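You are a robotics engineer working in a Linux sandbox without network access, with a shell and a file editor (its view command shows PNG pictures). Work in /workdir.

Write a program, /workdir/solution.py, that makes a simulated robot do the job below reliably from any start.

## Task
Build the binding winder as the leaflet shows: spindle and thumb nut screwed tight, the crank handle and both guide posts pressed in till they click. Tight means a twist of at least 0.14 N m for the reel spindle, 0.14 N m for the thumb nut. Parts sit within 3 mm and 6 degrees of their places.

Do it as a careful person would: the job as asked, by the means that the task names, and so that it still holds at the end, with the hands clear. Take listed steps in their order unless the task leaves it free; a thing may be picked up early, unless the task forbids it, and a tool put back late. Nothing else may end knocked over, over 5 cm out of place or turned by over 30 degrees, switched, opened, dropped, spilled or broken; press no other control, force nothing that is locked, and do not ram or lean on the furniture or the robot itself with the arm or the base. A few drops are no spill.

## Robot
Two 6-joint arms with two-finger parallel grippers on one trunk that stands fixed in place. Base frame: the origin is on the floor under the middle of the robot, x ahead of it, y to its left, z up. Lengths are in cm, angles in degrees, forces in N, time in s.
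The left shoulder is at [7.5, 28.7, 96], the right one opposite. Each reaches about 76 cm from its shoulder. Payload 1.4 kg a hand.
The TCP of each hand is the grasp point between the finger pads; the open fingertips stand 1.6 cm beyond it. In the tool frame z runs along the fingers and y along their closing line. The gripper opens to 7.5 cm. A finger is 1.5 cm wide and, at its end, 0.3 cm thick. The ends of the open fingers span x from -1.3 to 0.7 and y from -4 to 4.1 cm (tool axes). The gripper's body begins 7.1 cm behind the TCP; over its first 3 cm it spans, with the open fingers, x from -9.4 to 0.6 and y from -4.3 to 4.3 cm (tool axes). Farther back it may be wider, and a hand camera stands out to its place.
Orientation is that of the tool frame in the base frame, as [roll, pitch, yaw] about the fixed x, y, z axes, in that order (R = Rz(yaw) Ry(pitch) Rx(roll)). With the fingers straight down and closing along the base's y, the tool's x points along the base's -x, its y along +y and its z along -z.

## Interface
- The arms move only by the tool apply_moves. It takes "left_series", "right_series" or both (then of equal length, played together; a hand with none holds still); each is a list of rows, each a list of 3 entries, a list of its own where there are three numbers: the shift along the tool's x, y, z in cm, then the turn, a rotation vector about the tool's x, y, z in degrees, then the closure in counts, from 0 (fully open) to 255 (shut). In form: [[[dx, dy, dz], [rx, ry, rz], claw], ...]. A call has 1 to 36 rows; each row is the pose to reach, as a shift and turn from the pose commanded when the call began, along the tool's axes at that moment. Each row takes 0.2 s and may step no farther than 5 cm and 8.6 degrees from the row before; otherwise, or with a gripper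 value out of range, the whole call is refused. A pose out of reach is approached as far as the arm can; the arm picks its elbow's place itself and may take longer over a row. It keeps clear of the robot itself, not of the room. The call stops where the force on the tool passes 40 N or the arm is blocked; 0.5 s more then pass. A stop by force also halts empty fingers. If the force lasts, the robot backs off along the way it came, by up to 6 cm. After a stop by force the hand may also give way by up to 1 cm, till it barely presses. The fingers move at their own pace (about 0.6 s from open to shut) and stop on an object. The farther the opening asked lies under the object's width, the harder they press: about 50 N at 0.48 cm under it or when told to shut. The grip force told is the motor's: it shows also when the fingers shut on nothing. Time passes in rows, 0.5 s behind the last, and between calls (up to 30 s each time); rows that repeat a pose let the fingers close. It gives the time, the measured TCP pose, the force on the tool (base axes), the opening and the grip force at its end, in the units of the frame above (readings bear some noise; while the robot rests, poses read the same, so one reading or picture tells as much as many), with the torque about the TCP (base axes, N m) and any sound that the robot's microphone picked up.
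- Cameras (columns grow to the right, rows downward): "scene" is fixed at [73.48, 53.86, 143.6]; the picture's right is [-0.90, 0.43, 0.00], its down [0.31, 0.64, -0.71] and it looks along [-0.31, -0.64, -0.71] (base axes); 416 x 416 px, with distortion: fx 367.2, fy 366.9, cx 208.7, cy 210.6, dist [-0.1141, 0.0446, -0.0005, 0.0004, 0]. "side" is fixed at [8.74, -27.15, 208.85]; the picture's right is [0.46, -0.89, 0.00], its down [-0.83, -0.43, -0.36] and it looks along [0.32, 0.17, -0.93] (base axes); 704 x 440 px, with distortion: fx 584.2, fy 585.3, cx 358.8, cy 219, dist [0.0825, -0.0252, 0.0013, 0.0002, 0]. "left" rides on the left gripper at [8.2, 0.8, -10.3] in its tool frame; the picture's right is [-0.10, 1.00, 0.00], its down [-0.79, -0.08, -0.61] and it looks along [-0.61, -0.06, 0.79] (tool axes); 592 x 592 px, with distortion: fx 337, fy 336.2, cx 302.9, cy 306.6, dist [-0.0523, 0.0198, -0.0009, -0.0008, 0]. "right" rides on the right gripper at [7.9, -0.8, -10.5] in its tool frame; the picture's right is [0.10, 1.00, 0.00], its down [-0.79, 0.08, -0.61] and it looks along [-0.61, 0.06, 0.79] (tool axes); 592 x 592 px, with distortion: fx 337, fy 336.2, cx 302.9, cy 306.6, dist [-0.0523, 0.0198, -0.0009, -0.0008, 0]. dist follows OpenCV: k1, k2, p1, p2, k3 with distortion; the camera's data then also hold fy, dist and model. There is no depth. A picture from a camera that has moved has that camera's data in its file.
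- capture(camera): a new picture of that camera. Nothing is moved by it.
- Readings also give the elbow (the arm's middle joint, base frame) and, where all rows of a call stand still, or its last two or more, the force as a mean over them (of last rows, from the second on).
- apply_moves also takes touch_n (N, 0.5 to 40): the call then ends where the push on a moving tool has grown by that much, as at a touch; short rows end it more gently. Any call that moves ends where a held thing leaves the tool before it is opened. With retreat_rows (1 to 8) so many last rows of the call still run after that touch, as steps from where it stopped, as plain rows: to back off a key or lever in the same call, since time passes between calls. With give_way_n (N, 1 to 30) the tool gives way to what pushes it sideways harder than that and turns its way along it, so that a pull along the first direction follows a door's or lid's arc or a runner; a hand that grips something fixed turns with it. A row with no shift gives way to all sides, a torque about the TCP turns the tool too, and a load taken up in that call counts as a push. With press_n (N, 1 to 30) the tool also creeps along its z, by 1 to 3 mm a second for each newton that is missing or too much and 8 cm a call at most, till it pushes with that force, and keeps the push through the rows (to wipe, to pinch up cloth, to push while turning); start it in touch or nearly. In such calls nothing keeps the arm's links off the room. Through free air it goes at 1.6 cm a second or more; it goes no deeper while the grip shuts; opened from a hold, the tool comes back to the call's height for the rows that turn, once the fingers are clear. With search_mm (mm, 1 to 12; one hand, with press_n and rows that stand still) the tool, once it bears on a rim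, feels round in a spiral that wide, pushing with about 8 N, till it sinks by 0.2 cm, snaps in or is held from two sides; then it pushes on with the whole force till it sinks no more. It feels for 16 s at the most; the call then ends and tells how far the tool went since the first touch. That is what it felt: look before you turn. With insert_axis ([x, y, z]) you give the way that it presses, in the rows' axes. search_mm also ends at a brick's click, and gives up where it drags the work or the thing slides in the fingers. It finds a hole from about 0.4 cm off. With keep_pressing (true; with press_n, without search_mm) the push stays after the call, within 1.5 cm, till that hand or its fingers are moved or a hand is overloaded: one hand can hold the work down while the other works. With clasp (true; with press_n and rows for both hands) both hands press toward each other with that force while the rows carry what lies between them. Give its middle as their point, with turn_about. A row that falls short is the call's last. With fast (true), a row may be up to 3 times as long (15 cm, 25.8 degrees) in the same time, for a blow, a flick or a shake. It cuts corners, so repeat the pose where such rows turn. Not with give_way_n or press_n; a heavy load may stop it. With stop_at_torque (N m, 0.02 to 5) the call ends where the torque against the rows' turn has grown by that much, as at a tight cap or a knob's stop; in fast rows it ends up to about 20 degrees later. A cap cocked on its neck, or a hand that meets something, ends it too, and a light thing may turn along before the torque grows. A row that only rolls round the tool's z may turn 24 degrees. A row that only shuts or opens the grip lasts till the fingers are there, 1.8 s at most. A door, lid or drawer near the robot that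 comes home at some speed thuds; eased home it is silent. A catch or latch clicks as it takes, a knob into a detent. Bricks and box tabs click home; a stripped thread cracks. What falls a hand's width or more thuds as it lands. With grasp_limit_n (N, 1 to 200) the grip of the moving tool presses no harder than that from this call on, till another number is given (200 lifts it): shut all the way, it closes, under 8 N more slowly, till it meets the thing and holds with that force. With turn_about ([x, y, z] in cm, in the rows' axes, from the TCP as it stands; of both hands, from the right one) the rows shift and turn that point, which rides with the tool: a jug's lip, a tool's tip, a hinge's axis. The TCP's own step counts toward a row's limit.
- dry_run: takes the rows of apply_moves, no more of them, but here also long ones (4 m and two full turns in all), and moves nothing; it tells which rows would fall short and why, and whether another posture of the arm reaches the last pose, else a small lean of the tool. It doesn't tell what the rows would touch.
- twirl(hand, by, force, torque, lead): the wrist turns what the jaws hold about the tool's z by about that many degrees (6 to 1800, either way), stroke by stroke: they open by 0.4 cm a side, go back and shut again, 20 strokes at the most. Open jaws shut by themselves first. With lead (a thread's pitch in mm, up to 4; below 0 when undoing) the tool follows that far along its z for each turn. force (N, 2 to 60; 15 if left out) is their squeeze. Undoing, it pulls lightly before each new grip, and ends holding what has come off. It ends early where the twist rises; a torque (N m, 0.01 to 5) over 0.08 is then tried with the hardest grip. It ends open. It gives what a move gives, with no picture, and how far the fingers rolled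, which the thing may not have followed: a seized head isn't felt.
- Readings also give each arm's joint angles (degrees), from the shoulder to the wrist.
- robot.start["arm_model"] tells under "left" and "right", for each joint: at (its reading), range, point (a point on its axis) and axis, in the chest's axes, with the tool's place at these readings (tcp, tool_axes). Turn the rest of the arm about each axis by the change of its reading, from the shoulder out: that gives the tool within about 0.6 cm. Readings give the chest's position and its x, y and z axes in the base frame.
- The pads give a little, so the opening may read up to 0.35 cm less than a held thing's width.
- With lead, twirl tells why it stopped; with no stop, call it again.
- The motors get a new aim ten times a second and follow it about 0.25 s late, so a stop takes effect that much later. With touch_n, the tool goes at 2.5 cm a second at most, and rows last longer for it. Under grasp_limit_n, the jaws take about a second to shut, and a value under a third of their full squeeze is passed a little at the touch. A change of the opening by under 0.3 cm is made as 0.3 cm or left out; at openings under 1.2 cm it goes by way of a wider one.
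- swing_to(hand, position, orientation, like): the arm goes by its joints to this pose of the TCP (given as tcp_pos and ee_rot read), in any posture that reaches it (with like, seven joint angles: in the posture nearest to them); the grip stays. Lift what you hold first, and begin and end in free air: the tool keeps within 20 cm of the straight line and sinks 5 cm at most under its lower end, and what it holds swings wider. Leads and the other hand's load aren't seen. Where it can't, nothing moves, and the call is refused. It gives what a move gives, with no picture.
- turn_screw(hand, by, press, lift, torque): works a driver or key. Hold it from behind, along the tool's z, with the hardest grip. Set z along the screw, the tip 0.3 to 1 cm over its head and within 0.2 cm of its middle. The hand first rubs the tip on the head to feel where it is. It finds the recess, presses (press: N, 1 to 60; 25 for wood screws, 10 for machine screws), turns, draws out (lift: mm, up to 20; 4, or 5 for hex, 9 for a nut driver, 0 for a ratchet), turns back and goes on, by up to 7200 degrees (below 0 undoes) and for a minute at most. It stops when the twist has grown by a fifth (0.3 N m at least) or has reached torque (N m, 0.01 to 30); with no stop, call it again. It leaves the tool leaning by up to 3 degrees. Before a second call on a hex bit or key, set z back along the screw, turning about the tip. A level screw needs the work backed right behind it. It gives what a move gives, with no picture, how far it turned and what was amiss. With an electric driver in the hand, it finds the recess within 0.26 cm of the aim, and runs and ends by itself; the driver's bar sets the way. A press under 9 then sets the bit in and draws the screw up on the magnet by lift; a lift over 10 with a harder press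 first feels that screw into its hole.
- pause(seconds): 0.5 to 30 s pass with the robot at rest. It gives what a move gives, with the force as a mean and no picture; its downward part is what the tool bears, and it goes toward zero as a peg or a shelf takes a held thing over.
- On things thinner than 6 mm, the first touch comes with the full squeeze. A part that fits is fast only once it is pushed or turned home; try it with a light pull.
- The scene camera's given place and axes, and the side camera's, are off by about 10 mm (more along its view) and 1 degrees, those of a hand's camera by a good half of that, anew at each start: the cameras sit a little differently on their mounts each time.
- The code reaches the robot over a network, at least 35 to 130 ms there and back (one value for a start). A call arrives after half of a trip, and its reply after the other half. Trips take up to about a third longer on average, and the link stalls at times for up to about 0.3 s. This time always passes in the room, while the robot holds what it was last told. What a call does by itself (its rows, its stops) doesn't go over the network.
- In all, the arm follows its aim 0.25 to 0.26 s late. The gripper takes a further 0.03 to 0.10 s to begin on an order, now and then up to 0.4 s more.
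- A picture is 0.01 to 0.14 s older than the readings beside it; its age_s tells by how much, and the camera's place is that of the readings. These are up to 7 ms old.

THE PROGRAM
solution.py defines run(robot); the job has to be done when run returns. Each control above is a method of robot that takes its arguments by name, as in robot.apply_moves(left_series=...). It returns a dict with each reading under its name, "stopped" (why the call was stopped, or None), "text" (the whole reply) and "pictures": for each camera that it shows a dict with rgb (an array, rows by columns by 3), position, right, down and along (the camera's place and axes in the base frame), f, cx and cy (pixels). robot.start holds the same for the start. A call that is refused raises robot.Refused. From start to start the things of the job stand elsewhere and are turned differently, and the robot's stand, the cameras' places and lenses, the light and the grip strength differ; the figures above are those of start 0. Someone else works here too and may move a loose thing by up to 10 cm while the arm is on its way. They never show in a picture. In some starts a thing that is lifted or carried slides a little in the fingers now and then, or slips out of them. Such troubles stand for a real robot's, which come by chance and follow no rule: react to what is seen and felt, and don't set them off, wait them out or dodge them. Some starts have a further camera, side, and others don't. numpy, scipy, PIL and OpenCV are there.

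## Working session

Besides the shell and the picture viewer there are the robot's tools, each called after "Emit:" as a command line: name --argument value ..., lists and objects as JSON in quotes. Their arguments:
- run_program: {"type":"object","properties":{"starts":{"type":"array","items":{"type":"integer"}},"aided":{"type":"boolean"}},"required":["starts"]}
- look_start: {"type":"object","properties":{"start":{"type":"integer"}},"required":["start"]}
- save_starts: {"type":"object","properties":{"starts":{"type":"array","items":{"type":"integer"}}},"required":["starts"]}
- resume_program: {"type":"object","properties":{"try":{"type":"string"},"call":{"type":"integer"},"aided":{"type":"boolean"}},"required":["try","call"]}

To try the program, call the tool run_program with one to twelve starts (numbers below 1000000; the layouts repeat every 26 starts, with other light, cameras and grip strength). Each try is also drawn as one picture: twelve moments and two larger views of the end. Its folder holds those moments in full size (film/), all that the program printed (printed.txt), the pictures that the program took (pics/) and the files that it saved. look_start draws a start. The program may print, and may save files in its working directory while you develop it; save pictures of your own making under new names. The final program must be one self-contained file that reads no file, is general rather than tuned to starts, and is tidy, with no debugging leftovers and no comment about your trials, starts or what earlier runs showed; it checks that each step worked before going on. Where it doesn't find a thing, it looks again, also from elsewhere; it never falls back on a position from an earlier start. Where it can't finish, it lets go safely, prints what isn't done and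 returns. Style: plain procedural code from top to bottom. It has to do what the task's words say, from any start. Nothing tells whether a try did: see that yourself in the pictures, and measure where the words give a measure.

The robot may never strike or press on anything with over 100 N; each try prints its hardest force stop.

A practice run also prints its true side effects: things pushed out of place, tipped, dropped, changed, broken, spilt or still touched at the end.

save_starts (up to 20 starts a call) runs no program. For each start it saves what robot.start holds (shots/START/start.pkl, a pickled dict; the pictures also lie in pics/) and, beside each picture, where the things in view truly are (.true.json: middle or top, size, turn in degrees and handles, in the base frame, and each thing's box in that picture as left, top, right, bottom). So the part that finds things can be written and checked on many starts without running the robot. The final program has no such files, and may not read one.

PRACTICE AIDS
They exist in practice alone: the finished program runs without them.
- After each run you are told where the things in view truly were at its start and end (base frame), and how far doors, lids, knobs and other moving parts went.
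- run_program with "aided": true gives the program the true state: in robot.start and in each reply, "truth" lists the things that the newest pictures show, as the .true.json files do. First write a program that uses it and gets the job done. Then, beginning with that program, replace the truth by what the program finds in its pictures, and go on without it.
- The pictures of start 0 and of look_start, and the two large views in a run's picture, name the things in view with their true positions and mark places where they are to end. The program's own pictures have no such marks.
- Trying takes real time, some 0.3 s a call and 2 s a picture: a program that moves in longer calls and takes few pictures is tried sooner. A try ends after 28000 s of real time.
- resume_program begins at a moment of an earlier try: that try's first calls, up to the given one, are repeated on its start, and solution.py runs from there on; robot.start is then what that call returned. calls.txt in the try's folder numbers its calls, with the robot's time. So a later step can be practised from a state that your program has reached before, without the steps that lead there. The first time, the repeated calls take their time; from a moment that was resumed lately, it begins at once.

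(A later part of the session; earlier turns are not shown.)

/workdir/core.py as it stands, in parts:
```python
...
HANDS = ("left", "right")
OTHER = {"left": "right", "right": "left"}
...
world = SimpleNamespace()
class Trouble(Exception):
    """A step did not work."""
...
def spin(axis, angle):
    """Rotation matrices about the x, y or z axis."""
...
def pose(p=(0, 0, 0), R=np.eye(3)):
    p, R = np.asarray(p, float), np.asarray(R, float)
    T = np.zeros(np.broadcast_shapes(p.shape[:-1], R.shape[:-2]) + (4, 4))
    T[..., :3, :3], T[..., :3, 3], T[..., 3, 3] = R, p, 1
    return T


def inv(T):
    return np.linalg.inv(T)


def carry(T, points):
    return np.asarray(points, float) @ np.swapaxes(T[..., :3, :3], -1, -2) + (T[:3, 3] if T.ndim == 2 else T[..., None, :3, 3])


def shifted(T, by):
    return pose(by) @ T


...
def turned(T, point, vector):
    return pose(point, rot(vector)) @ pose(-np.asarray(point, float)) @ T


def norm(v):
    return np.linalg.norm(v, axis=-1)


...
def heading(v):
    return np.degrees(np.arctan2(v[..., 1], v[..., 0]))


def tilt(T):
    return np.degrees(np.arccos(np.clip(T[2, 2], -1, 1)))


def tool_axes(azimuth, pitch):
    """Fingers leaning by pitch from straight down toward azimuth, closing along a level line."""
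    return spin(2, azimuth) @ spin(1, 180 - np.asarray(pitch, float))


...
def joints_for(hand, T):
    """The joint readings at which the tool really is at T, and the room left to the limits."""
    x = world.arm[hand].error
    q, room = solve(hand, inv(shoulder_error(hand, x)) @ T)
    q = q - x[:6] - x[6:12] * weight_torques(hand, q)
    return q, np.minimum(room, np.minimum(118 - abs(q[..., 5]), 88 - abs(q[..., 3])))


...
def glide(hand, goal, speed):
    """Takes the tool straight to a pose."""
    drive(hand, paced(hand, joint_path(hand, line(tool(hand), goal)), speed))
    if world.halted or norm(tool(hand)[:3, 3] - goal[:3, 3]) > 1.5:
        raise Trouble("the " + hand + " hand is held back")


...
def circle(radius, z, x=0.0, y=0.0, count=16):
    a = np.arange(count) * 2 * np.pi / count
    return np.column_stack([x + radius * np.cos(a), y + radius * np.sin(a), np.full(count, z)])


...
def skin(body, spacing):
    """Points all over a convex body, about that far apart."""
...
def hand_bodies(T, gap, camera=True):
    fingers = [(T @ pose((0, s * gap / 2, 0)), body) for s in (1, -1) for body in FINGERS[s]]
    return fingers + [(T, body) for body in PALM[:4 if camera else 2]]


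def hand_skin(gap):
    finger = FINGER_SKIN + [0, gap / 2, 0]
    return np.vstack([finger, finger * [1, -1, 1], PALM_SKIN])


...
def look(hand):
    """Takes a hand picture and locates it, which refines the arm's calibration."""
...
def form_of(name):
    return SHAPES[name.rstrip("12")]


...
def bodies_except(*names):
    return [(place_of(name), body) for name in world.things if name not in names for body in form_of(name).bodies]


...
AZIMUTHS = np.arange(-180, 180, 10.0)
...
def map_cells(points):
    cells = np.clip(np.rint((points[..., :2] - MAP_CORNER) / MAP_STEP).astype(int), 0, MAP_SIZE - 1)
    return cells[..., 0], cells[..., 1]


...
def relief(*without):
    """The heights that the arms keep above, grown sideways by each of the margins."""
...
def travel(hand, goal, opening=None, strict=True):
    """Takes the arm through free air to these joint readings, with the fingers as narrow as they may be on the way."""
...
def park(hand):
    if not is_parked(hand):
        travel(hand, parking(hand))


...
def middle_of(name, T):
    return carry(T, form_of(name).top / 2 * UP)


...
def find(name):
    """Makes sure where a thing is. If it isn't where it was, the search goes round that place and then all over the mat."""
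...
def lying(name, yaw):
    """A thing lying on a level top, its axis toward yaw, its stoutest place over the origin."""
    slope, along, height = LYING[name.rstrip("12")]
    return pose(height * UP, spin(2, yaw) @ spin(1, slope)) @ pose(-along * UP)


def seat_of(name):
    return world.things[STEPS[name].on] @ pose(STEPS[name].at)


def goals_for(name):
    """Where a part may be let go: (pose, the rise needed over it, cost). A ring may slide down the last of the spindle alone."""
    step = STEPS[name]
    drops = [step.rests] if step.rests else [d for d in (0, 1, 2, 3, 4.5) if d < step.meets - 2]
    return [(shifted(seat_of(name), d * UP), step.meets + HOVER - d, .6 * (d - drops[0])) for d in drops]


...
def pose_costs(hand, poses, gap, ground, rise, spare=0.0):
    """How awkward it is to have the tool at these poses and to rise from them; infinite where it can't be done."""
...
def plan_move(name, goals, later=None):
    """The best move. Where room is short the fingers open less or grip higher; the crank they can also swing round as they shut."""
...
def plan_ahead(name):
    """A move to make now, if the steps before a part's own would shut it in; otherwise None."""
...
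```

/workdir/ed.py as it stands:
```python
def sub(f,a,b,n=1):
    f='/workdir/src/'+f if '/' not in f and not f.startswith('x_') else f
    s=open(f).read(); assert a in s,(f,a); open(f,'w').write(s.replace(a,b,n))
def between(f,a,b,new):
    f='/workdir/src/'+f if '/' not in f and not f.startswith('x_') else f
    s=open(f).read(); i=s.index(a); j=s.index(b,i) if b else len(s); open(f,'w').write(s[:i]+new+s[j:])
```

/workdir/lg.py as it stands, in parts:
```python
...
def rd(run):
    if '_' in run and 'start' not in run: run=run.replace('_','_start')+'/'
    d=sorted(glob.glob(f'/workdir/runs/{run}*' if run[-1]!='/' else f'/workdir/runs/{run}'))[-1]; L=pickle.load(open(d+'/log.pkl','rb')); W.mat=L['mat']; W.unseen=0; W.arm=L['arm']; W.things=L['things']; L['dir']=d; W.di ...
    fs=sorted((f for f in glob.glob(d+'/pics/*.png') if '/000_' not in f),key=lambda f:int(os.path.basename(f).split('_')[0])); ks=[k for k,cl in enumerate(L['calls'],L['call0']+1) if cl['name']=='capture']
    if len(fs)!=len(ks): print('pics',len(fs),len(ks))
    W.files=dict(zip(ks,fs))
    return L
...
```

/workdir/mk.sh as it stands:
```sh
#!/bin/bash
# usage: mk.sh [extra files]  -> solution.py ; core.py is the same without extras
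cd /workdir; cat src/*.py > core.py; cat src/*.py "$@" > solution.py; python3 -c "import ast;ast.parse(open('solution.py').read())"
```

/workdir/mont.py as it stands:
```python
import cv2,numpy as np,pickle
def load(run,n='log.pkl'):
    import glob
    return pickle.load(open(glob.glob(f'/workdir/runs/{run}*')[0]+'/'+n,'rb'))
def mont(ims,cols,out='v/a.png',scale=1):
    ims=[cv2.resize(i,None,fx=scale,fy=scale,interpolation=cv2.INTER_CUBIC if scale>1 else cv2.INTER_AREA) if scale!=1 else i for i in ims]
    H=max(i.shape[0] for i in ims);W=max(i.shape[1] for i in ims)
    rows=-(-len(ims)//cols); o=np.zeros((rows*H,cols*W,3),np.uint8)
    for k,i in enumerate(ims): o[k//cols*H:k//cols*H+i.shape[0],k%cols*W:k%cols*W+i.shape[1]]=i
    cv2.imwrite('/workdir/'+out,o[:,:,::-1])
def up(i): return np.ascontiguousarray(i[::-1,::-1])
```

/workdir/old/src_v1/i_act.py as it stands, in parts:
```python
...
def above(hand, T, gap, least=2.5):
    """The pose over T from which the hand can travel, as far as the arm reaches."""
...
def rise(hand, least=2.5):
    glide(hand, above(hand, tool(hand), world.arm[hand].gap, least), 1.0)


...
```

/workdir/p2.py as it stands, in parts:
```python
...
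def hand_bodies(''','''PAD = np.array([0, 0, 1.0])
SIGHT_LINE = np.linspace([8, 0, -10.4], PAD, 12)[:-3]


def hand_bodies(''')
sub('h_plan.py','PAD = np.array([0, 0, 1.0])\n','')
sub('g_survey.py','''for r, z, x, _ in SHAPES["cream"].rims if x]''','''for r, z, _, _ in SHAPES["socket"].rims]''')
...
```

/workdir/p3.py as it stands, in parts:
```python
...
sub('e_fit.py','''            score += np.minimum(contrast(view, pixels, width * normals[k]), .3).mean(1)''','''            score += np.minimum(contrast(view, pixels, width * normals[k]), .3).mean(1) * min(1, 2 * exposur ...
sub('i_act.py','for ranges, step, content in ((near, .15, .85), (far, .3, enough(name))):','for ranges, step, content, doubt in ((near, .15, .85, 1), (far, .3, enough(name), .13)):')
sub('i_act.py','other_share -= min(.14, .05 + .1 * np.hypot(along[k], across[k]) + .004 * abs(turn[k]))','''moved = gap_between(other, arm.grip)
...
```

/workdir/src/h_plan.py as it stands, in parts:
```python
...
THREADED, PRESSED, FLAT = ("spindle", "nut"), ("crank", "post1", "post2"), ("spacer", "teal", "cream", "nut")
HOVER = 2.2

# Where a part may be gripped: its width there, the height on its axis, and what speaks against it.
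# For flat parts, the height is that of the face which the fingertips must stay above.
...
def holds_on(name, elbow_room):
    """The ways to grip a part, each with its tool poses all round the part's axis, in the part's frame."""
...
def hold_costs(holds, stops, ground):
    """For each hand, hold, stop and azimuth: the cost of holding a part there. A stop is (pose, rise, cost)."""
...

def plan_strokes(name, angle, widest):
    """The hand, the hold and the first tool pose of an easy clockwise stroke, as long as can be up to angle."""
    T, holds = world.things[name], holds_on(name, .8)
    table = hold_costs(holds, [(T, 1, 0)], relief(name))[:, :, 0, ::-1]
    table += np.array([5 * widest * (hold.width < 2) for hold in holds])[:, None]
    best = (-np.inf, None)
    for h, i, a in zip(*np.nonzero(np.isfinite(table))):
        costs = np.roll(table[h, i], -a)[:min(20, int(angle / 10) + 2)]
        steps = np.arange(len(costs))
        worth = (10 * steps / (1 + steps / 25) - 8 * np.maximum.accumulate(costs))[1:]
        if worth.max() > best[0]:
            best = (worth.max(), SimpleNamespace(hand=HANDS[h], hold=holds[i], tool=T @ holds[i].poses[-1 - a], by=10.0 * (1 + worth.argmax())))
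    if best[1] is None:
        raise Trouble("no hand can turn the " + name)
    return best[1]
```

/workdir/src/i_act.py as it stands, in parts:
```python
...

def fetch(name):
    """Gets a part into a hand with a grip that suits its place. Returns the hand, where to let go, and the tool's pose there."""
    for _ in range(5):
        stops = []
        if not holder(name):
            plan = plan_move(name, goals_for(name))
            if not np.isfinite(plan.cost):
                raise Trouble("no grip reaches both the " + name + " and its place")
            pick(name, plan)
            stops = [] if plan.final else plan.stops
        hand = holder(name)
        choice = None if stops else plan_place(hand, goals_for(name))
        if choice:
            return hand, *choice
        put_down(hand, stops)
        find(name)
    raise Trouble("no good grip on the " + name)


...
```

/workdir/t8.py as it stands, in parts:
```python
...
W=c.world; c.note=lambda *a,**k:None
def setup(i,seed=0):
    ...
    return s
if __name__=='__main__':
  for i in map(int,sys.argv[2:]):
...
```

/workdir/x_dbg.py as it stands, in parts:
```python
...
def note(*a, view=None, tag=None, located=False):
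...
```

```bash
cd /workdir && cat > t39.py <<'EOF'
from t8 import *
def scene(name,seed):
    rng=np.random.default_rng(seed); setup(int(rng.integers(26)))
    for n in ('spindle','nut','crank'): W.things.pop(n,None)
    g=c.relief()
    while 1:
        p=W.things['base'][:2,3]+[rng.uniform(-22,13),rng.uniform(-41,11)]
        T=c.shifted(c.pose() if name=='nut' else c.lying(name,rng.uniform(0,360)),[*p,74.3]); T=c.shifted(T,[*(p-c.middle_of(name,T)[:2]),0])
        if (g[c.map_cells(c.carry(T,c.form_of(name).skin))][:,3]<74.31).all(): break
    W.things[name]=T
def at_turn(name):
    for n in list(c.STEPS)[:list(c.STEPS).index(name)]: W.things[n]=c.seat_of(n)
if __name__=='__main__':
  name=sys.argv[1]; bad=0
  for seed in range(int(sys.argv[2]),int(sys.argv[3])):
    scene(name,seed); T=W.things[name]; early=name!='spindle' and c.plan_ahead(name); at_turn(name)
    cost=early.cost if early else c.plan_move(name,c.goals_for(name)).cost
    if cost>20: bad+=not np.isfinite(cost); print(name,seed,W.things['base'][:2,3],(c.middle_of(name,T)-W.things['base'][:3,3])[:2].round(1),'az %d'%c.heading(T[:3,2]),'%.0f'%cost,flush=True)
  print(name,'bad',bad)
EOF
export OMP_NUM_THREADS=1 OPENBLAS_NUM_THREADS=1; (timeout 560 python3 t39.py crank 0 150 > o1.txt 2>&1 &) ; (timeout 280 python3 t39.py spindle 0 100; timeout 270 python3 t39.py nut 0 100) > o2.txt 2>&1; sleep 5; cat o1.txt o2.txt
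```

```text
crank 7 [61.7  7. ] [ 9.4 -0.7] az 81 inf
crank 8 [61.7  7. ] [ 12.6 -24.4] az -76 inf
crank 36 [66.7  7. ] [  8.6 -28.2] az 51 inf
crank 51 [66.7  7. ] [  3.6 -19.1] az 177 21
crank 61 [61.7 -3. ] [ 11.2 -31. ] az -113 23
spindle 8 [61.7  7. ] [ 12.6 -24.4] az -76 23
spindle 36 [66.7  7. ] [ 10.7 -29.7] az 100 26
spindle 66 [61.7  7. ] [10.8 -6.3] az -90 inf
spindle bad 1
nut 7 [61.7  7. ] [ 9.4 -0.7] az 0 inf
nut 42 [61.7  7. ] [12.1 -1.4] az 0 inf
nut 99 [61.7  7. ] [12. -9.] az 0 inf
nut bad 3
```

```bash
cd /workdir && cat > t40.py <<'EOF'
from lg import *
from scipy.optimize import differential_evolution as de
L=rd('035_50')
def depth(P,T,body): return (c.carry(c.inv(T),P)@body.planes[:,:3].T+body.planes[:,3]).max(-1).min()
for call in (52,498):
    e=[e for e in L['log'] if e['call']==call][-1]
    W.arm=e['arm']; W.things=dict(e['things']); hand='right'
    T=W.things['crank']; knob=c.carry(T,2.4*c.UP); others=c.bodies_except('crank')
    own=c.carry(T,np.vstack([c.skin(b,.3) for b in c.form_of('crank').bodies]))
    B=W.things['base']; edge=c.carry(B,np.vstack([np.linspace([13,6.8,2.7],[13,-6.8,2.7],80),np.linspace([13,6.8,2.7],[13,6.8,0],15),np.linspace([13,6.8,2.7],[5,6.8,2.7],40)]))
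    for high in (.3,.6,.9):
     for gap in (4.4,):
      def parts(x):
        az,p,roll,dx,dy=x; R=c.tool_axes(az,p)@c.spin(2,roll); S=c.pose(knob+c.spin(2,az)@[dx,dy,0],R)@c.pose(-c.PAD)
        pts=c.carry(S,c.hand_skin(gap)); S=c.shifted(S,(74.3+high-pts[:,2].min())*c.UP); pts=c.carry(S,c.hand_skin(gap))
        hb=c.hand_bodies(S,gap)
        a=min(depth(own,*b) for b in hb[:4]); b=min(min(depth(edge,*b) for b in hb),min(depth(pts,*b) for b in others))
        k=c.carry(c.inv(S),knob)
        return a,b,c.joints_for(hand,S)[1]/3,gap/2-abs(k[1]),(1.7-k[2])*2,(k[0]+1.5)*2,k
      r=de(lambda x:-min(parts(x)[:6]),[(-50,70),(20,62),(-25,25),(-1,1.5),(-1.5,1.5)],maxiter=25,popsize=10,seed=0,polish=False)
      print(call,high,gap,'%.2f'%-r.fun,r.x,np.array(parts(r.x)[:6]),parts(r.x)[6],flush=True)
EOF
timeout 550 python3 t40.py
```

```text
52 0.3 4.4 1.30 [19.48 61.86 24.56  1.16 -1.41] [ 1.33  1.3  10.71  1.82  1.71  8.11] [2.56 0.38 0.84]
52 0.6 4.4 1.49 [20.76 61.94 24.64  1.34 -1.4 ] [ 1.5   1.49 10.32  1.98  1.73  8.78] [2.89 0.22 0.83]
52 0.9 4.4 1.52 [13.44 61.35 21.24  1.49 -1.37] [ 1.58  1.52 10.51  1.94  1.72  9.23] [3.11 0.26 0.84]
498 0.3 4.4 1.19 [17.42 45.06 24.85  1.5  -1.08] [1.2  1.19 1.55 1.95 2.18 7.04] [2.02 0.25 0.61]
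498 0.6 4.4 1.27 [-3.6  44.41 23.92  1.41 -0.94] [1.27 1.34 1.57 2.09 1.63 7.16] [2.08 0.11 0.89]
498 0.9 4.4 1.60 [14.01 61.75 21.9   1.48 -1.29] [ 1.6   1.61 10.41  2.09  1.61  9.41] [3.2  0.11 0.9 ]
```

```bash
cd /workdir && sed -i 's/(1.7-k\[2\])\*2,(k\[0\]+1.5)\*2,k/(1.5-k[2])*2,(.5-k[0])*2,k/; s/for gap in (4.4,)/for gap in (3.4,4.4)/; s/for high in (.3,.6,.9)/for high in (.25,.6)/' t40.py && timeout 550 python3 t40.py
```

```text
52 0.25 3.4 0.30 [16.52 43.65 13.79 -0.02 -0.16] [0.31 0.31 3.19 1.61 0.3  0.34] [0.33 0.09 1.35]
52 0.25 4.4 0.26 [35.68 54.72  8.17 -0.08 -0.21] [0.26 0.26 7.62 2.04 0.39 0.36] [0.32 0.16 1.3 ]
52 0.6 3.4 0.13 [25.16 51.19  3.7  -0.06  0.16] [0.13 0.19 7.28 1.52 0.17 0.19] [ 0.41 -0.18  1.42]
52 0.6 4.4 0.16 [38.2  47.98  2.39 -0.04 -0.24] [0.19 0.16 3.86 1.98 0.19 0.19] [0.41 0.22 1.41]
498 0.25 3.4 0.26 [21.86 48.32 12.55 -0.04 -0.13] [0.27 0.27 5.51 1.65 0.27 0.26] [0.37 0.05 1.37]
498 0.25 4.4 0.37 [64.26 56.01 -1.11 -0.2   0.55] [0.37 0.55 1.52 1.65 0.43 0.84] [ 0.08 -0.55  1.29]
498 0.6 3.4 0.13 [19.37 43.64  1.86  0.01 -0.21] [0.13 0.17 2.66 1.5  0.17 0.16] [0.42 0.2  1.41]
498 0.6 4.4 0.14 [45.31 51.    1.58 -0.06 -0.29] [0.14 0.15 3.84 1.92 0.16 0.14] [0.43 0.28 1.42]
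```

```bash
cd /workdir && cat > t41.py <<'EOF'
from lg import *
L=rd('035_50')
for call in (52,498,512,526,540):
    e=[e for e in L['log'] if e['call']==call][-1]
    W.arm=e['arm']; W.things=dict(e['things']); hand='right'
    T=W.things['crank']; ground=c.relief('crank'); top=3.63; best=[]
    for skew in (-10,0,10):
      for high in (.2,.33,.45):
        for turn in (90,-90):
          S=c.shifted(c.turned(T,c.carry(T,2.4*c.UP),skew*c.UP),high*c.UP)
          poses=S@c.pose(top/2*c.UP,c.spin(2,np.arange(0,360,2.5))@c.spin(0,turn))@c.pose(-c.PAD)
          cost=c.pose_costs(hand,poses,top+.8,ground,3,.7)
          for i in np.nonzero(np.isfinite(cost))[0]: best.append((cost[i],skew,high,180-c.tilt(poses[i]),c.joints_for(hand,poses[i])[1]))
    print(call,len(best)); print(np.array(sorted(best)[:4]))
EOF
python3 t41.py
```

```text
52 0
[]
498 0
[]
512 2
[[ 3.09 10.    0.45 53.72  4.91]
 [ 3.09 10.    0.33 53.72  4.9 ]]
526 4
[[ 3.02 10.    0.45 54.06  5.23]
 [ 3.2  10.    0.33 54.06  5.22]
 [ 3.8  10.    0.45 51.58  2.66]
 [ 4.02 10.    0.33 51.58  2.66]]
540 4
[[ 3.4  10.    0.45 53.56  3.9 ]
 [ 3.63 10.    0.33 53.56  3.89]
 [ 4.42 10.    0.45 51.08  1.35]
 [ 4.74 10.    0.33 51.08  1.34]]
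```

```bash
cd /workdir && python3 - <<'EOF'
from ed import *
sub('h_plan.py','''def plan_strokes(''','''def plan_rake(name):
    """The hand and the two tool poses between which its fingertips pull a part to where it can be gripped, and that shift."""
    T, ground, with_part = world.things[name], relief(name), relief()
    points, holds, best = carry(T, form_of(name).rough), holds_on(name, .8), (np.inf, None)
    bottom, axes = points[:, 2].min(), tool_axes(*np.meshgrid(AZIMUTHS, np.arange(0, 61, 5.0)))
    poses = pose([*carry(T, form_of(name).weight)[:2], bottom + .4], axes) @ pose((-.55, 0, -1.55))
    for way in circle(1, 0, count=16):
        if max(ground[map_cells(points + far * way)][:, 0].max() for far in (1.5, 3, 4.5, 6)) > bottom + .3:
            continue
        gripping = hold_costs(holds, [(shifted(T, 4.5 * way), 3, 0)], ground).min()
        for hand in HANDS if np.isfinite(gripping) else ():
            pulling = np.max([pose_costs(hand, shifted(poses, far * way), RAKE_GAP, ground, 3) for far in (0, 1.5, 3)], axis=0)
            for behind in np.arange(1.5, 4.1, .5):
                cost = gripping + behind + np.maximum(pulling, pose_costs(hand, shifted(poses, -behind * way), RAKE_GAP, with_part, 3))
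                middle = poses[np.unravel_index(cost.argmin(), cost.shape)]
                if cost.min() < best[0]:
                    best = cost.min(), (hand, shifted(middle, -behind * way), shifted(middle, 3 * way), 4.5 * way)
    if best[1] is None:
        raise Trouble("no hand gets at the " + name)
    return best[1]


def plan_strokes(''')
sub('h_plan.py','HOVER = 2.2\n','HOVER = 2.2\nRAKE_GAP = .4\n')
sub('i_act.py','''def fetch(name):''','''def rake(name):
    """Pulls a part that can't be gripped where it lies out into the open."""
    hand, start, end, shift = plan_rake(name)
    note("rake", name, hand, 180 - tilt(start), heading(start[:3, 2]), shift, norm(end[:3, 3] - start[:3, 3]))
    world.trying = hand, start
    park(OTHER[hand])
    travel(hand, joints_for(hand, above(hand, start, RAKE_GAP))[0], RAKE_GAP)
    look(hand)
    glide(hand, start, .5)
    glide(hand, end, .3)
    world.things[name] = shifted(world.things[name], shift)
    rise(hand)


def fetch(name):''')
sub('i_act.py','''                raise Trouble("no grip reaches both the " + name + " and its place")
''','''                rake(name)
                find(name)
                continue
''')
EOF
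./mk.sh x_dbg.py; cat > t41.py <<'EOF'
from lg import *
import time
L=rd('035_50')
for call in (52,498,512,526,540):
    e=[e for e in L['log'] if e['call']==call][-1]
    W.arm=e['arm']; W.things=dict(e['things']); t=time.time()
    h,a,b,s=c.plan_rake('crank'); print(h,180-c.tilt(a),c.heading(a[:3,2]),s,c.carry(a,[0,0,1.55]),c.joints_for(h,a)[1],time.time()-t)
import t39
for n,k in (('crank',7),('crank',8),('crank',36),('spindle',66),('nut',7),('nut',42),('nut',99)):
  for turn in (0,1):
    t39.scene(n,k)
    if turn: t39.at_turn(n)
    try: h,a,b,s=c.plan_rake(n); print(n,k,turn,h,180-c.tilt(a),c.heading(a[:3,2]),s)
    except c.Trouble as x: print(n,k,turn,x)
EOF
python3 t41.py
```

```text
Traceback (most recent call last):
  File "/workdir/t41.py", line 7, in <module>
    h,a,b,s=c.plan_rake('crank'); print(h,180-c.tilt(a),c.heading(a[:3,2]),s,c.carry(a,[0,0,1.55]),c.joints_for(h,a)[1],time.time()-t)
            ~~~~~~~~~~~^^^^^^^^^
  File "/workdir/core.py", line 1653, in plan_rake
    raise Trouble("no hand gets at the " + name)
core.Trouble: no hand gets at the crank
```

```bash
cd /workdir; ls; wc -l src/*; cat mk.sh; cat t41.py
```

```text
body.py
cal1.pkl
cal1.py
cal2.py
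cal3.pkl
cal3.py
core.py
dbg.py
dims.py
ed.py
ev.py
jq.py
kin.py
lg.py
lib0.py
mk.sh
mkcp.py
mont.py
o1.txt
o2.txt
o_028_3.pkl
o_029_14.pkl
old
p1.py
p2.py
p3.py
pics
plot.py
r29.sh
replay.py
rt.py
runs
sh.py
shots
solution.py
src
st.py
start0
sv.py
t1.py
t10.py
t11.py
t12.py
t13.py
t14.py
t15.py
t16.py
t17.py
t18.py
t19.py
t2.py
t20.py
t21.py
t22.py
t23.py
t24.py
t25.py
t26.py
t27.py
t28.py
t29.py
t29b.py
t3.py
t30.py
t31.py
t32.py
t33.py
t34.py
t35.py
t36.py
t37.py
t38.py
t39.py
t4.py
t40.py
t41.py
t5.py
t6.py
t7.py
t8.py
t9.py
tr.py
v
vis.py
x_dbg.py
x_e.py
x_survey.py
   109 src/a_head.py
   313 src/b_arm.py
   135 src/c_shapes.py
   216 src/d_grid.py
   132 src/e_fit.py
   186 src/f_space.py
   361 src/g_survey.py
   219 src/h_plan.py
   185 src/i_act.py
   161 src/j_fit_on.py
   106 src/k_screw.py
   161 src/l_main.py
  2284 total
#!/bin/bash
# usage: mk.sh [extra files]  -> solution.py ; core.py is the same without extras
cd /workdir; cat src/*.py > core.py; cat src/*.py "$@" > solution.py; python3 -c "import ast;ast.parse(open('solution.py').read())"
from lg import *
import time
L=rd('035_50')
for call in (52,498,512,526,540):
    e=[e for e in L['log'] if e['call']==call][-1]
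    W.arm=e['arm']; W.things=dict(e['things']); t=time.time()
    h,a,b,s=c.plan_rake('crank'); print(h,180-c.tilt(a),c.heading(a[:3,2]),s,c.carry(a,[0,0,1.55]),c.joints_for(h,a)[1],time.time()-t)
import t39
for n,k in (('crank',7),('crank',8),('crank',36),('spindle',66),('nut',7),('nut',42),('nut',99)):
  for turn in (0,1):
    t39.scene(n,k)
    if turn: t39.at_turn(n)
    try: h,a,b,s=c.plan_rake(n); print(n,k,turn,h,180-c.tilt(a),c.heading(a[:3,2]),s)
    except c.Trouble as x: print(n,k,turn,x)
```

```bash
cd /workdir; cat src/h_plan.py
```

```text
# ---------------------------------------------------------------- places and holds

# The leaflet's steps. For each part: what it goes on and where it sits on that; then, as heights over that seat,
# where it first meets what it goes on, the rims that it has to pass, and where it comes to rest under its own weight.
STEPS = {"spindle": SimpleNamespace(on="base", at=STUD, meets=1.4, rims=[1.35], rests=.75),
         "spacer": SimpleNamespace(on="spindle", at=1.95 * UP, meets=10.1, rims=[10.05, 8.85], rests=0),
         "teal": SimpleNamespace(on="spindle", at=2.85 * UP, meets=9.2, rims=[9.15, 7.95], rests=0),
         "roll": SimpleNamespace(on="spindle", at=3.2 * UP, meets=8.85, rims=[1.25], rests=0),
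         "cream": SimpleNamespace(on="spindle", at=8.2 * UP, meets=3.9, rims=[3.8, 2.6, .88], rests=0),
         "nut": SimpleNamespace(on="spindle", at=10.75 * UP, meets=1.25, rims=[1.25], rests=.8),
         "crank": SimpleNamespace(on="cream", at=SOCKET - .75 * UP, meets=.75, rims=[.72], rests=.2),
         "post1": SimpleNamespace(on="base", at=POST_HOLES[0] - 1.2 * UP, meets=1.2, rims=[1.2], rests=.2),
         "post2": SimpleNamespace(on="base", at=POST_HOLES[1] - 1.2 * UP, meets=1.2, rims=[1.2], rests=.2)}
THREADED, PRESSED, FLAT = ("spindle", "nut"), ("crank", "post1", "post2"), ("spacer", "teal", "cream", "nut")
HOVER = 2.2
RAKE_GAP = .4

# Where a part may be gripped: its width there, the height on its axis, and what speaks against it.
# For flat parts, the height is that of the face which the fingertips must stay above.
GRIPS = {"spindle": [(1.2, 4, 0), (1.2, 6.5, .2), (1.2, 9.3, .6), (3.6, 1.15, 1)], "roll": [(5.6, 3.6, 0), (5.6, 4.8, .5)],
         "crank": [(1.8, 2.4, 0)], "post": [(1.4, 9.3, 0), (1.4, 6.5, .3)],
         "spacer": [(4, 0, 0)], "teal": [(3.1, .33, 0)], "cream": [(2.8, 1.16, 0)], "nut": [(2.95, .15, 0)]}
# For things that can lie: the slope of the axis from upright, and the place on it that stays at a known height.
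LYING = {"spindle": (98, .9, 1.88), "crank": (84.5, 2.3, .85), "post": (90, 6, .7), "roll": (90, 2.9, 2.8), "nut": (90, 1, 1.45)}


def lying(name, yaw):
    """A thing lying on a level top, its axis toward yaw, its stoutest place over the origin."""
    slope, along, height = LYING[name.rstrip("12")]
    return pose(height * UP, spin(2, yaw) @ spin(1, slope)) @ pose(-along * UP)


def seat_of(name):
    return world.things[STEPS[name].on] @ pose(STEPS[name].at)


def goals_for(name):
    """Where a part may be let go: (pose, the rise needed over it, cost). A ring may slide down the last of the spindle alone."""
    step = STEPS[name]
    drops = [step.rests] if step.rests else [d for d in (0, 1, 2, 3, 4.5) if d < step.meets - 2]
    return [(shifted(seat_of(name), d * UP), step.meets + HOVER - d, .6 * (d - drops[0])) for d in drops]


def holds_on(name, elbow_room):
    """The ways to grip a part, each with its tool poses all round the part's axis, in the part's frame."""
    found, form = [], form_of(name)
    for width, height, cost in GRIPS[name.rstrip("12")]:
        for pitch in np.arange(-10 if name == "cream" else -35, 63, 2.5) if name in FLAT else np.arange(-150, 151, 5.0):
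            lean = np.radians(pitch)
            level = height + (name in FLAT) * (.2 + .55 * (np.cos(lean) + abs(np.sin(lean))))
            hold = SimpleNamespace(width=width, opening=min(7.5, width + 2 * elbow_room), height=level, across=True,
                                   cost=cost + (pitch / 90) ** 2, poses=pose(level * UP, tool_axes(AZIMUTHS, pitch)) @ pose(-PAD))
            points = carry(inv(hold.poses[0]), form.skin)
            depth = [(carry(inv(T), points) @ body.planes[:, :3].T + body.planes[:, 3]).max(1).min()
                     for T, body in hand_bodies(np.eye(4), hold.opening)]
            if min(depth[:4]) > .08 and min(depth[4:]) > .5:
                found.append(hold)
    for hold in found[::2] if name == "nut" else ():
        found.append(SimpleNamespace(**{**vars(hold), "height": 1.6 - hold.height, "poses": pose(1.6 * UP, spin(0, 180)) @ hold.poses}))
    for turn in (90, -90) if name in ("crank", "roll") else ():
        found.append(SimpleNamespace(width=form.top, opening=min(7.5, form.top + 2 * elbow_room), height=form.top / 2, across=False,
                                     cost=4, poses=pose(form.top / 2 * UP, spin(2, AZIMUTHS) @ spin(0, turn)) @ pose(-PAD)))
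    return found


def pose_costs(hand, poses, gap, ground, rise, spare=0.0):
    """How awkward it is to have the tool at these poses and to rise from them; infinite where it can't be done."""
    q, room = joints_for(hand, poses)
    room = np.minimum(room, joints_for(hand, pose(rise * way_off(poses)) @ poses)[1])
    cost = strain(q, room - spare) + (poses[..., 2, 1] / .25) ** 2
    cost += 4 * ((poses[..., 0, 3] < 42) & (SIDE[hand] * poses[..., 1, 3] < -24))
    for T in world.arm[hand].shunned:
        cost += 3 * ((norm(poses[..., :3, 3] - T[:3, 3]) < 5) & ((poses[..., :3, :3] * T[:3, :3]).sum((-1, -2)) > 2.8))
    k = np.nonzero(cost < 12)
    if len(k[0]):
        points = hand_skin(gap)
        comfort = np.clip(.25 + .15 * (norm(points[:, [0, 2]] - [0, 1.5]) - .6), .25, 1.5)
        ease = np.minimum((clearance(ground, carry(poses[k], points)) / comfort).min(-1), clearance(ground, link_skin(hand, q[k])).min(-1))
        hidden = clearance(ground, carry(poses[k], SIGHT_LINE)).min(-1) < 0
        cost[k] += np.where(ease > .28, 6 * (1 - np.minimum(ease, 1)) ** 2 + 1.5 * hidden, np.inf)
    return np.where(cost < 12, cost, np.inf)


def hold_costs(holds, stops, ground):
    """For each hand, hold, stop and azimuth: the cost of holding a part there. A stop is (pose, rise, cost)."""
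    table = np.zeros((2, len(holds), len(stops), len(AZIMUTHS)))
    for gap in {hold.opening for hold in holds}:
        k = [i for i, hold in enumerate(holds) if hold.opening == gap]
        poses, own = np.array([holds[i].poses for i in k]), np.array([holds[i].cost for i in k])
        for h, hand in enumerate(HANDS):
            for s, (T, rise, cost) in enumerate(stops):
                table[h, k, s] = pose_costs(hand, T @ poses, gap, ground, rise, .7) + cost + own[:, None] / 2
    return table


def free_spots(name, ground):
    """Stops at which a part can be put down on the mat for a new grip."""
    spots, kind = [], name.rstrip("12")
    ahead, aside = (a.ravel() for a in np.meshgrid(np.arange(-14, 15, 2.0), np.arange(-34, 35, 2.0)))
    points = np.column_stack([ahead + world.mat[0], aside + world.mat[1], 0 * ahead + MAT_Z])
    starts = [] if name in PRESSED else [pose()]
    if kind in LYING and tilt(place_of(name)) > 30 or name in PRESSED:
        starts += [lying(name, yaw) for yaw in range(0, 360, 30)]
    for start in starts:
        footprint = carry(start, form_of(name).skin)[:, :2] + points[:, None, :2]
        on_mat = (np.abs(footprint - world.mat) < MAT_HALF - 2).all((1, 2))
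        free = points[on_mat & (ground[map_cells(footprint)][..., -1] < MAT_Z + .01).all(1)]
        for wish in ((40, 0), (50, 0), (42, 22), (42, -20), (52, 24), (50, -24)) if len(free) else ():
            T = shifted(start, free[np.argmin(norm(free[:, :2] - wish))])
            spots += [T] * all(np.abs(T - other).max() > .1 for other in spots)
    return [(T, 3, 0) for T in spots]


def best_move(name, holds, aims, ground, goals, later):
    """The first pick and place on the best way to one of the goals, by way of the mat where one grip won't do.

    The aims tell how far askew and how much too high the fingers may come. With later, the ground as it will be
    in the part's turn, the first move has to end on the mat."""
    place = world.things[name]
    pivot = carry(place, holds[0].height * UP)
    starts = [(shifted(turned(place, pivot, skew * UP), high * UP), 3, abs(skew) / 15 + 4 * high) for skew, high in aims]
    start = hold_costs(holds, starts, ground).reshape(2, len(holds), -1)
    end = hold_costs(holds, goals, ground if later is None else later).min((2, 3))
    stops, total = goals, start.min(2) + end + (0 if later is None else np.inf)
    if total.min() > 9 and np.isfinite(start.min()):
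        both = ground if later is None else np.maximum(ground, later)
        spots = free_spots(name, both)
        each = hold_costs(holds, spots, both).min(3)
        flat = each.reshape(end.size, len(spots))
        onward = (flat + end.reshape(-1, 1)).min(0) + 6
        onward = np.minimum(onward, ((flat[:, :, None] + flat[:, None]).min(0) + onward + 6).min(1, initial=np.inf))
        by_mat = start.min(2) + (each + onward).min(2, initial=np.inf)
        if by_mat.min() < total.min():
            stops, total = [(T, rise, cost) for (T, rise, _), cost in zip(spots, onward) if np.isfinite(cost)], by_mat
    h, i = np.unravel_index(total.argmin(), total.shape)
    s, a = divmod(start[h, i].argmin(), len(AZIMUTHS))
    return SimpleNamespace(hand=HANDS[h], hold=holds[i], pick=inv(place) @ starts[s][0] @ holds[i].poses[a],
                           stops=stops, final=stops is goals, cost=total.min())


def plan_move(name, goals, later=None):
    """The best move. Where room is short the fingers open less or grip higher; the crank they can also swing round as they shut."""
    ways = [(0, .8, [(0, 0)]), (3, .4, [(0, 0), (0, .33)])]
    ways += [(5, 1.3, [(skew, high) for skew in (-40, -20, 20, 40) for high in (0, .33)])] * (name == "crank")
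    best, ground = None, relief(name)
    for penalty, elbow_room, aims in ways:
        if best is None or best.cost > penalty + 11:
            plan = best_move(name, holds_on(name, elbow_room), aims, ground, goals, later)
            plan.cost += penalty
            best = plan if best is None or plan.cost < best.cost else best
    return best


def plan_ahead(name):
    """A move to make now, if the steps before a part's own would shut it in; otherwise None."""
    present = world.things
    world.things = dict(present)
    for earlier in list(STEPS)[:list(STEPS).index(name)]:
        world.things[earlier] = seat_of(earlier)
    goals, later = goals_for(name), relief(name)
    waiting = plan_move(name, goals).cost
    world.things = present
    plan = plan_move(name, goals, later) if waiting > 12 else None
    return plan if plan and plan.cost + 2 < waiting else None


def plan_place(hand, stops):
    """The best of the stops for the part as it really lies in the hand, and the tool's pose there; None if none will do."""
    arm = world.arm[hand]
    if not stops:
        return None
    poses = np.array([T @ pose(R=spin(2, AZIMUTHS)) @ inv(arm.grip) for T, _, _ in stops])
    ground = relief()
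    costs = np.array([pose_costs(hand, each, arm.hold.opening, ground, rise) + cost for each, (_, rise, cost) in zip(poses, stops)])
    if not np.isfinite(costs).any():
        return None
    s, a = np.unravel_index(costs.argmin(), costs.shape)
    return stops[s][0], poses[s, a]


def plan_rake(name):
    """The hand and the two tool poses between which its fingertips pull a part to where it can be gripped, and that shift."""
    T, ground, with_part = world.things[name], relief(name), relief()
    points, holds, best = carry(T, form_of(name).rough), holds_on(name, .8), (np.inf, None)
    bottom, axes = points[:, 2].min(), tool_axes(*np.meshgrid(AZIMUTHS, np.arange(0, 61, 5.0)))
    poses = pose([*carry(T, form_of(name).weight)[:2], bottom + .4], axes) @ pose((-.55, 0, -1.55))
    for way in circle(1, 0, count=16):
        if max(ground[map_cells(points + far * way)][:, 0].max() for far in (1.5, 3, 4.5, 6)) > bottom + .3:
            continue
        gripping = hold_costs(holds, [(shifted(T, 4.5 * way), 3, 0)], ground).min()
        for hand in HANDS if np.isfinite(gripping) else ():
            pulling = np.max([pose_costs(hand, shifted(poses, far * way), RAKE_GAP, ground, 3) for far in (0, 1.5, 3)], axis=0)
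            for behind in np.arange(1.5, 4.1, .5):
                cost = gripping + behind + np.maximum(pulling, pose_costs(hand, shifted(poses, -behind * way), RAKE_GAP, with_part, 3))
                middle = poses[np.unravel_index(cost.argmin(), cost.shape)]
                if cost.min() < best[0]:
                    best = cost.min(), (hand, shifted(middle, -behind * way), shifted(middle, 3 * way), 4.5 * way)
    if best[1] is None:
        raise Trouble("no hand gets at the " + name)
    return best[1]


def plan_strokes(name, angle, widest):
    """The hand, the hold and the first tool pose of an easy clockwise stroke, as long as can be up to angle."""
    T, holds = world.things[name], holds_on(name, .8)
    table = hold_costs(holds, [(T, 1, 0)], relief(name))[:, :, 0, ::-1]
    table += np.array([5 * widest * (hold.width < 2) for hold in holds])[:, None]
    best = (-np.inf, None)
    for h, i, a in zip(*np.nonzero(np.isfinite(table))):
        costs = np.roll(table[h, i], -a)[:min(20, int(angle / 10) + 2)]
        steps = np.arange(len(costs))
        worth = (10 * steps / (1 + steps / 25) - 8 * np.maximum.accumulate(costs))[1:]
        if worth.max() > best[0]:
            best = (worth.max(), SimpleNamespace(hand=HANDS[h], hold=holds[i], tool=T @ holds[i].poses[-1 - a], by=10.0 * (1 + worth.argmax())))
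    if best[1] is None:
        raise Trouble("no hand can turn the " + name)
    return best[1]
```

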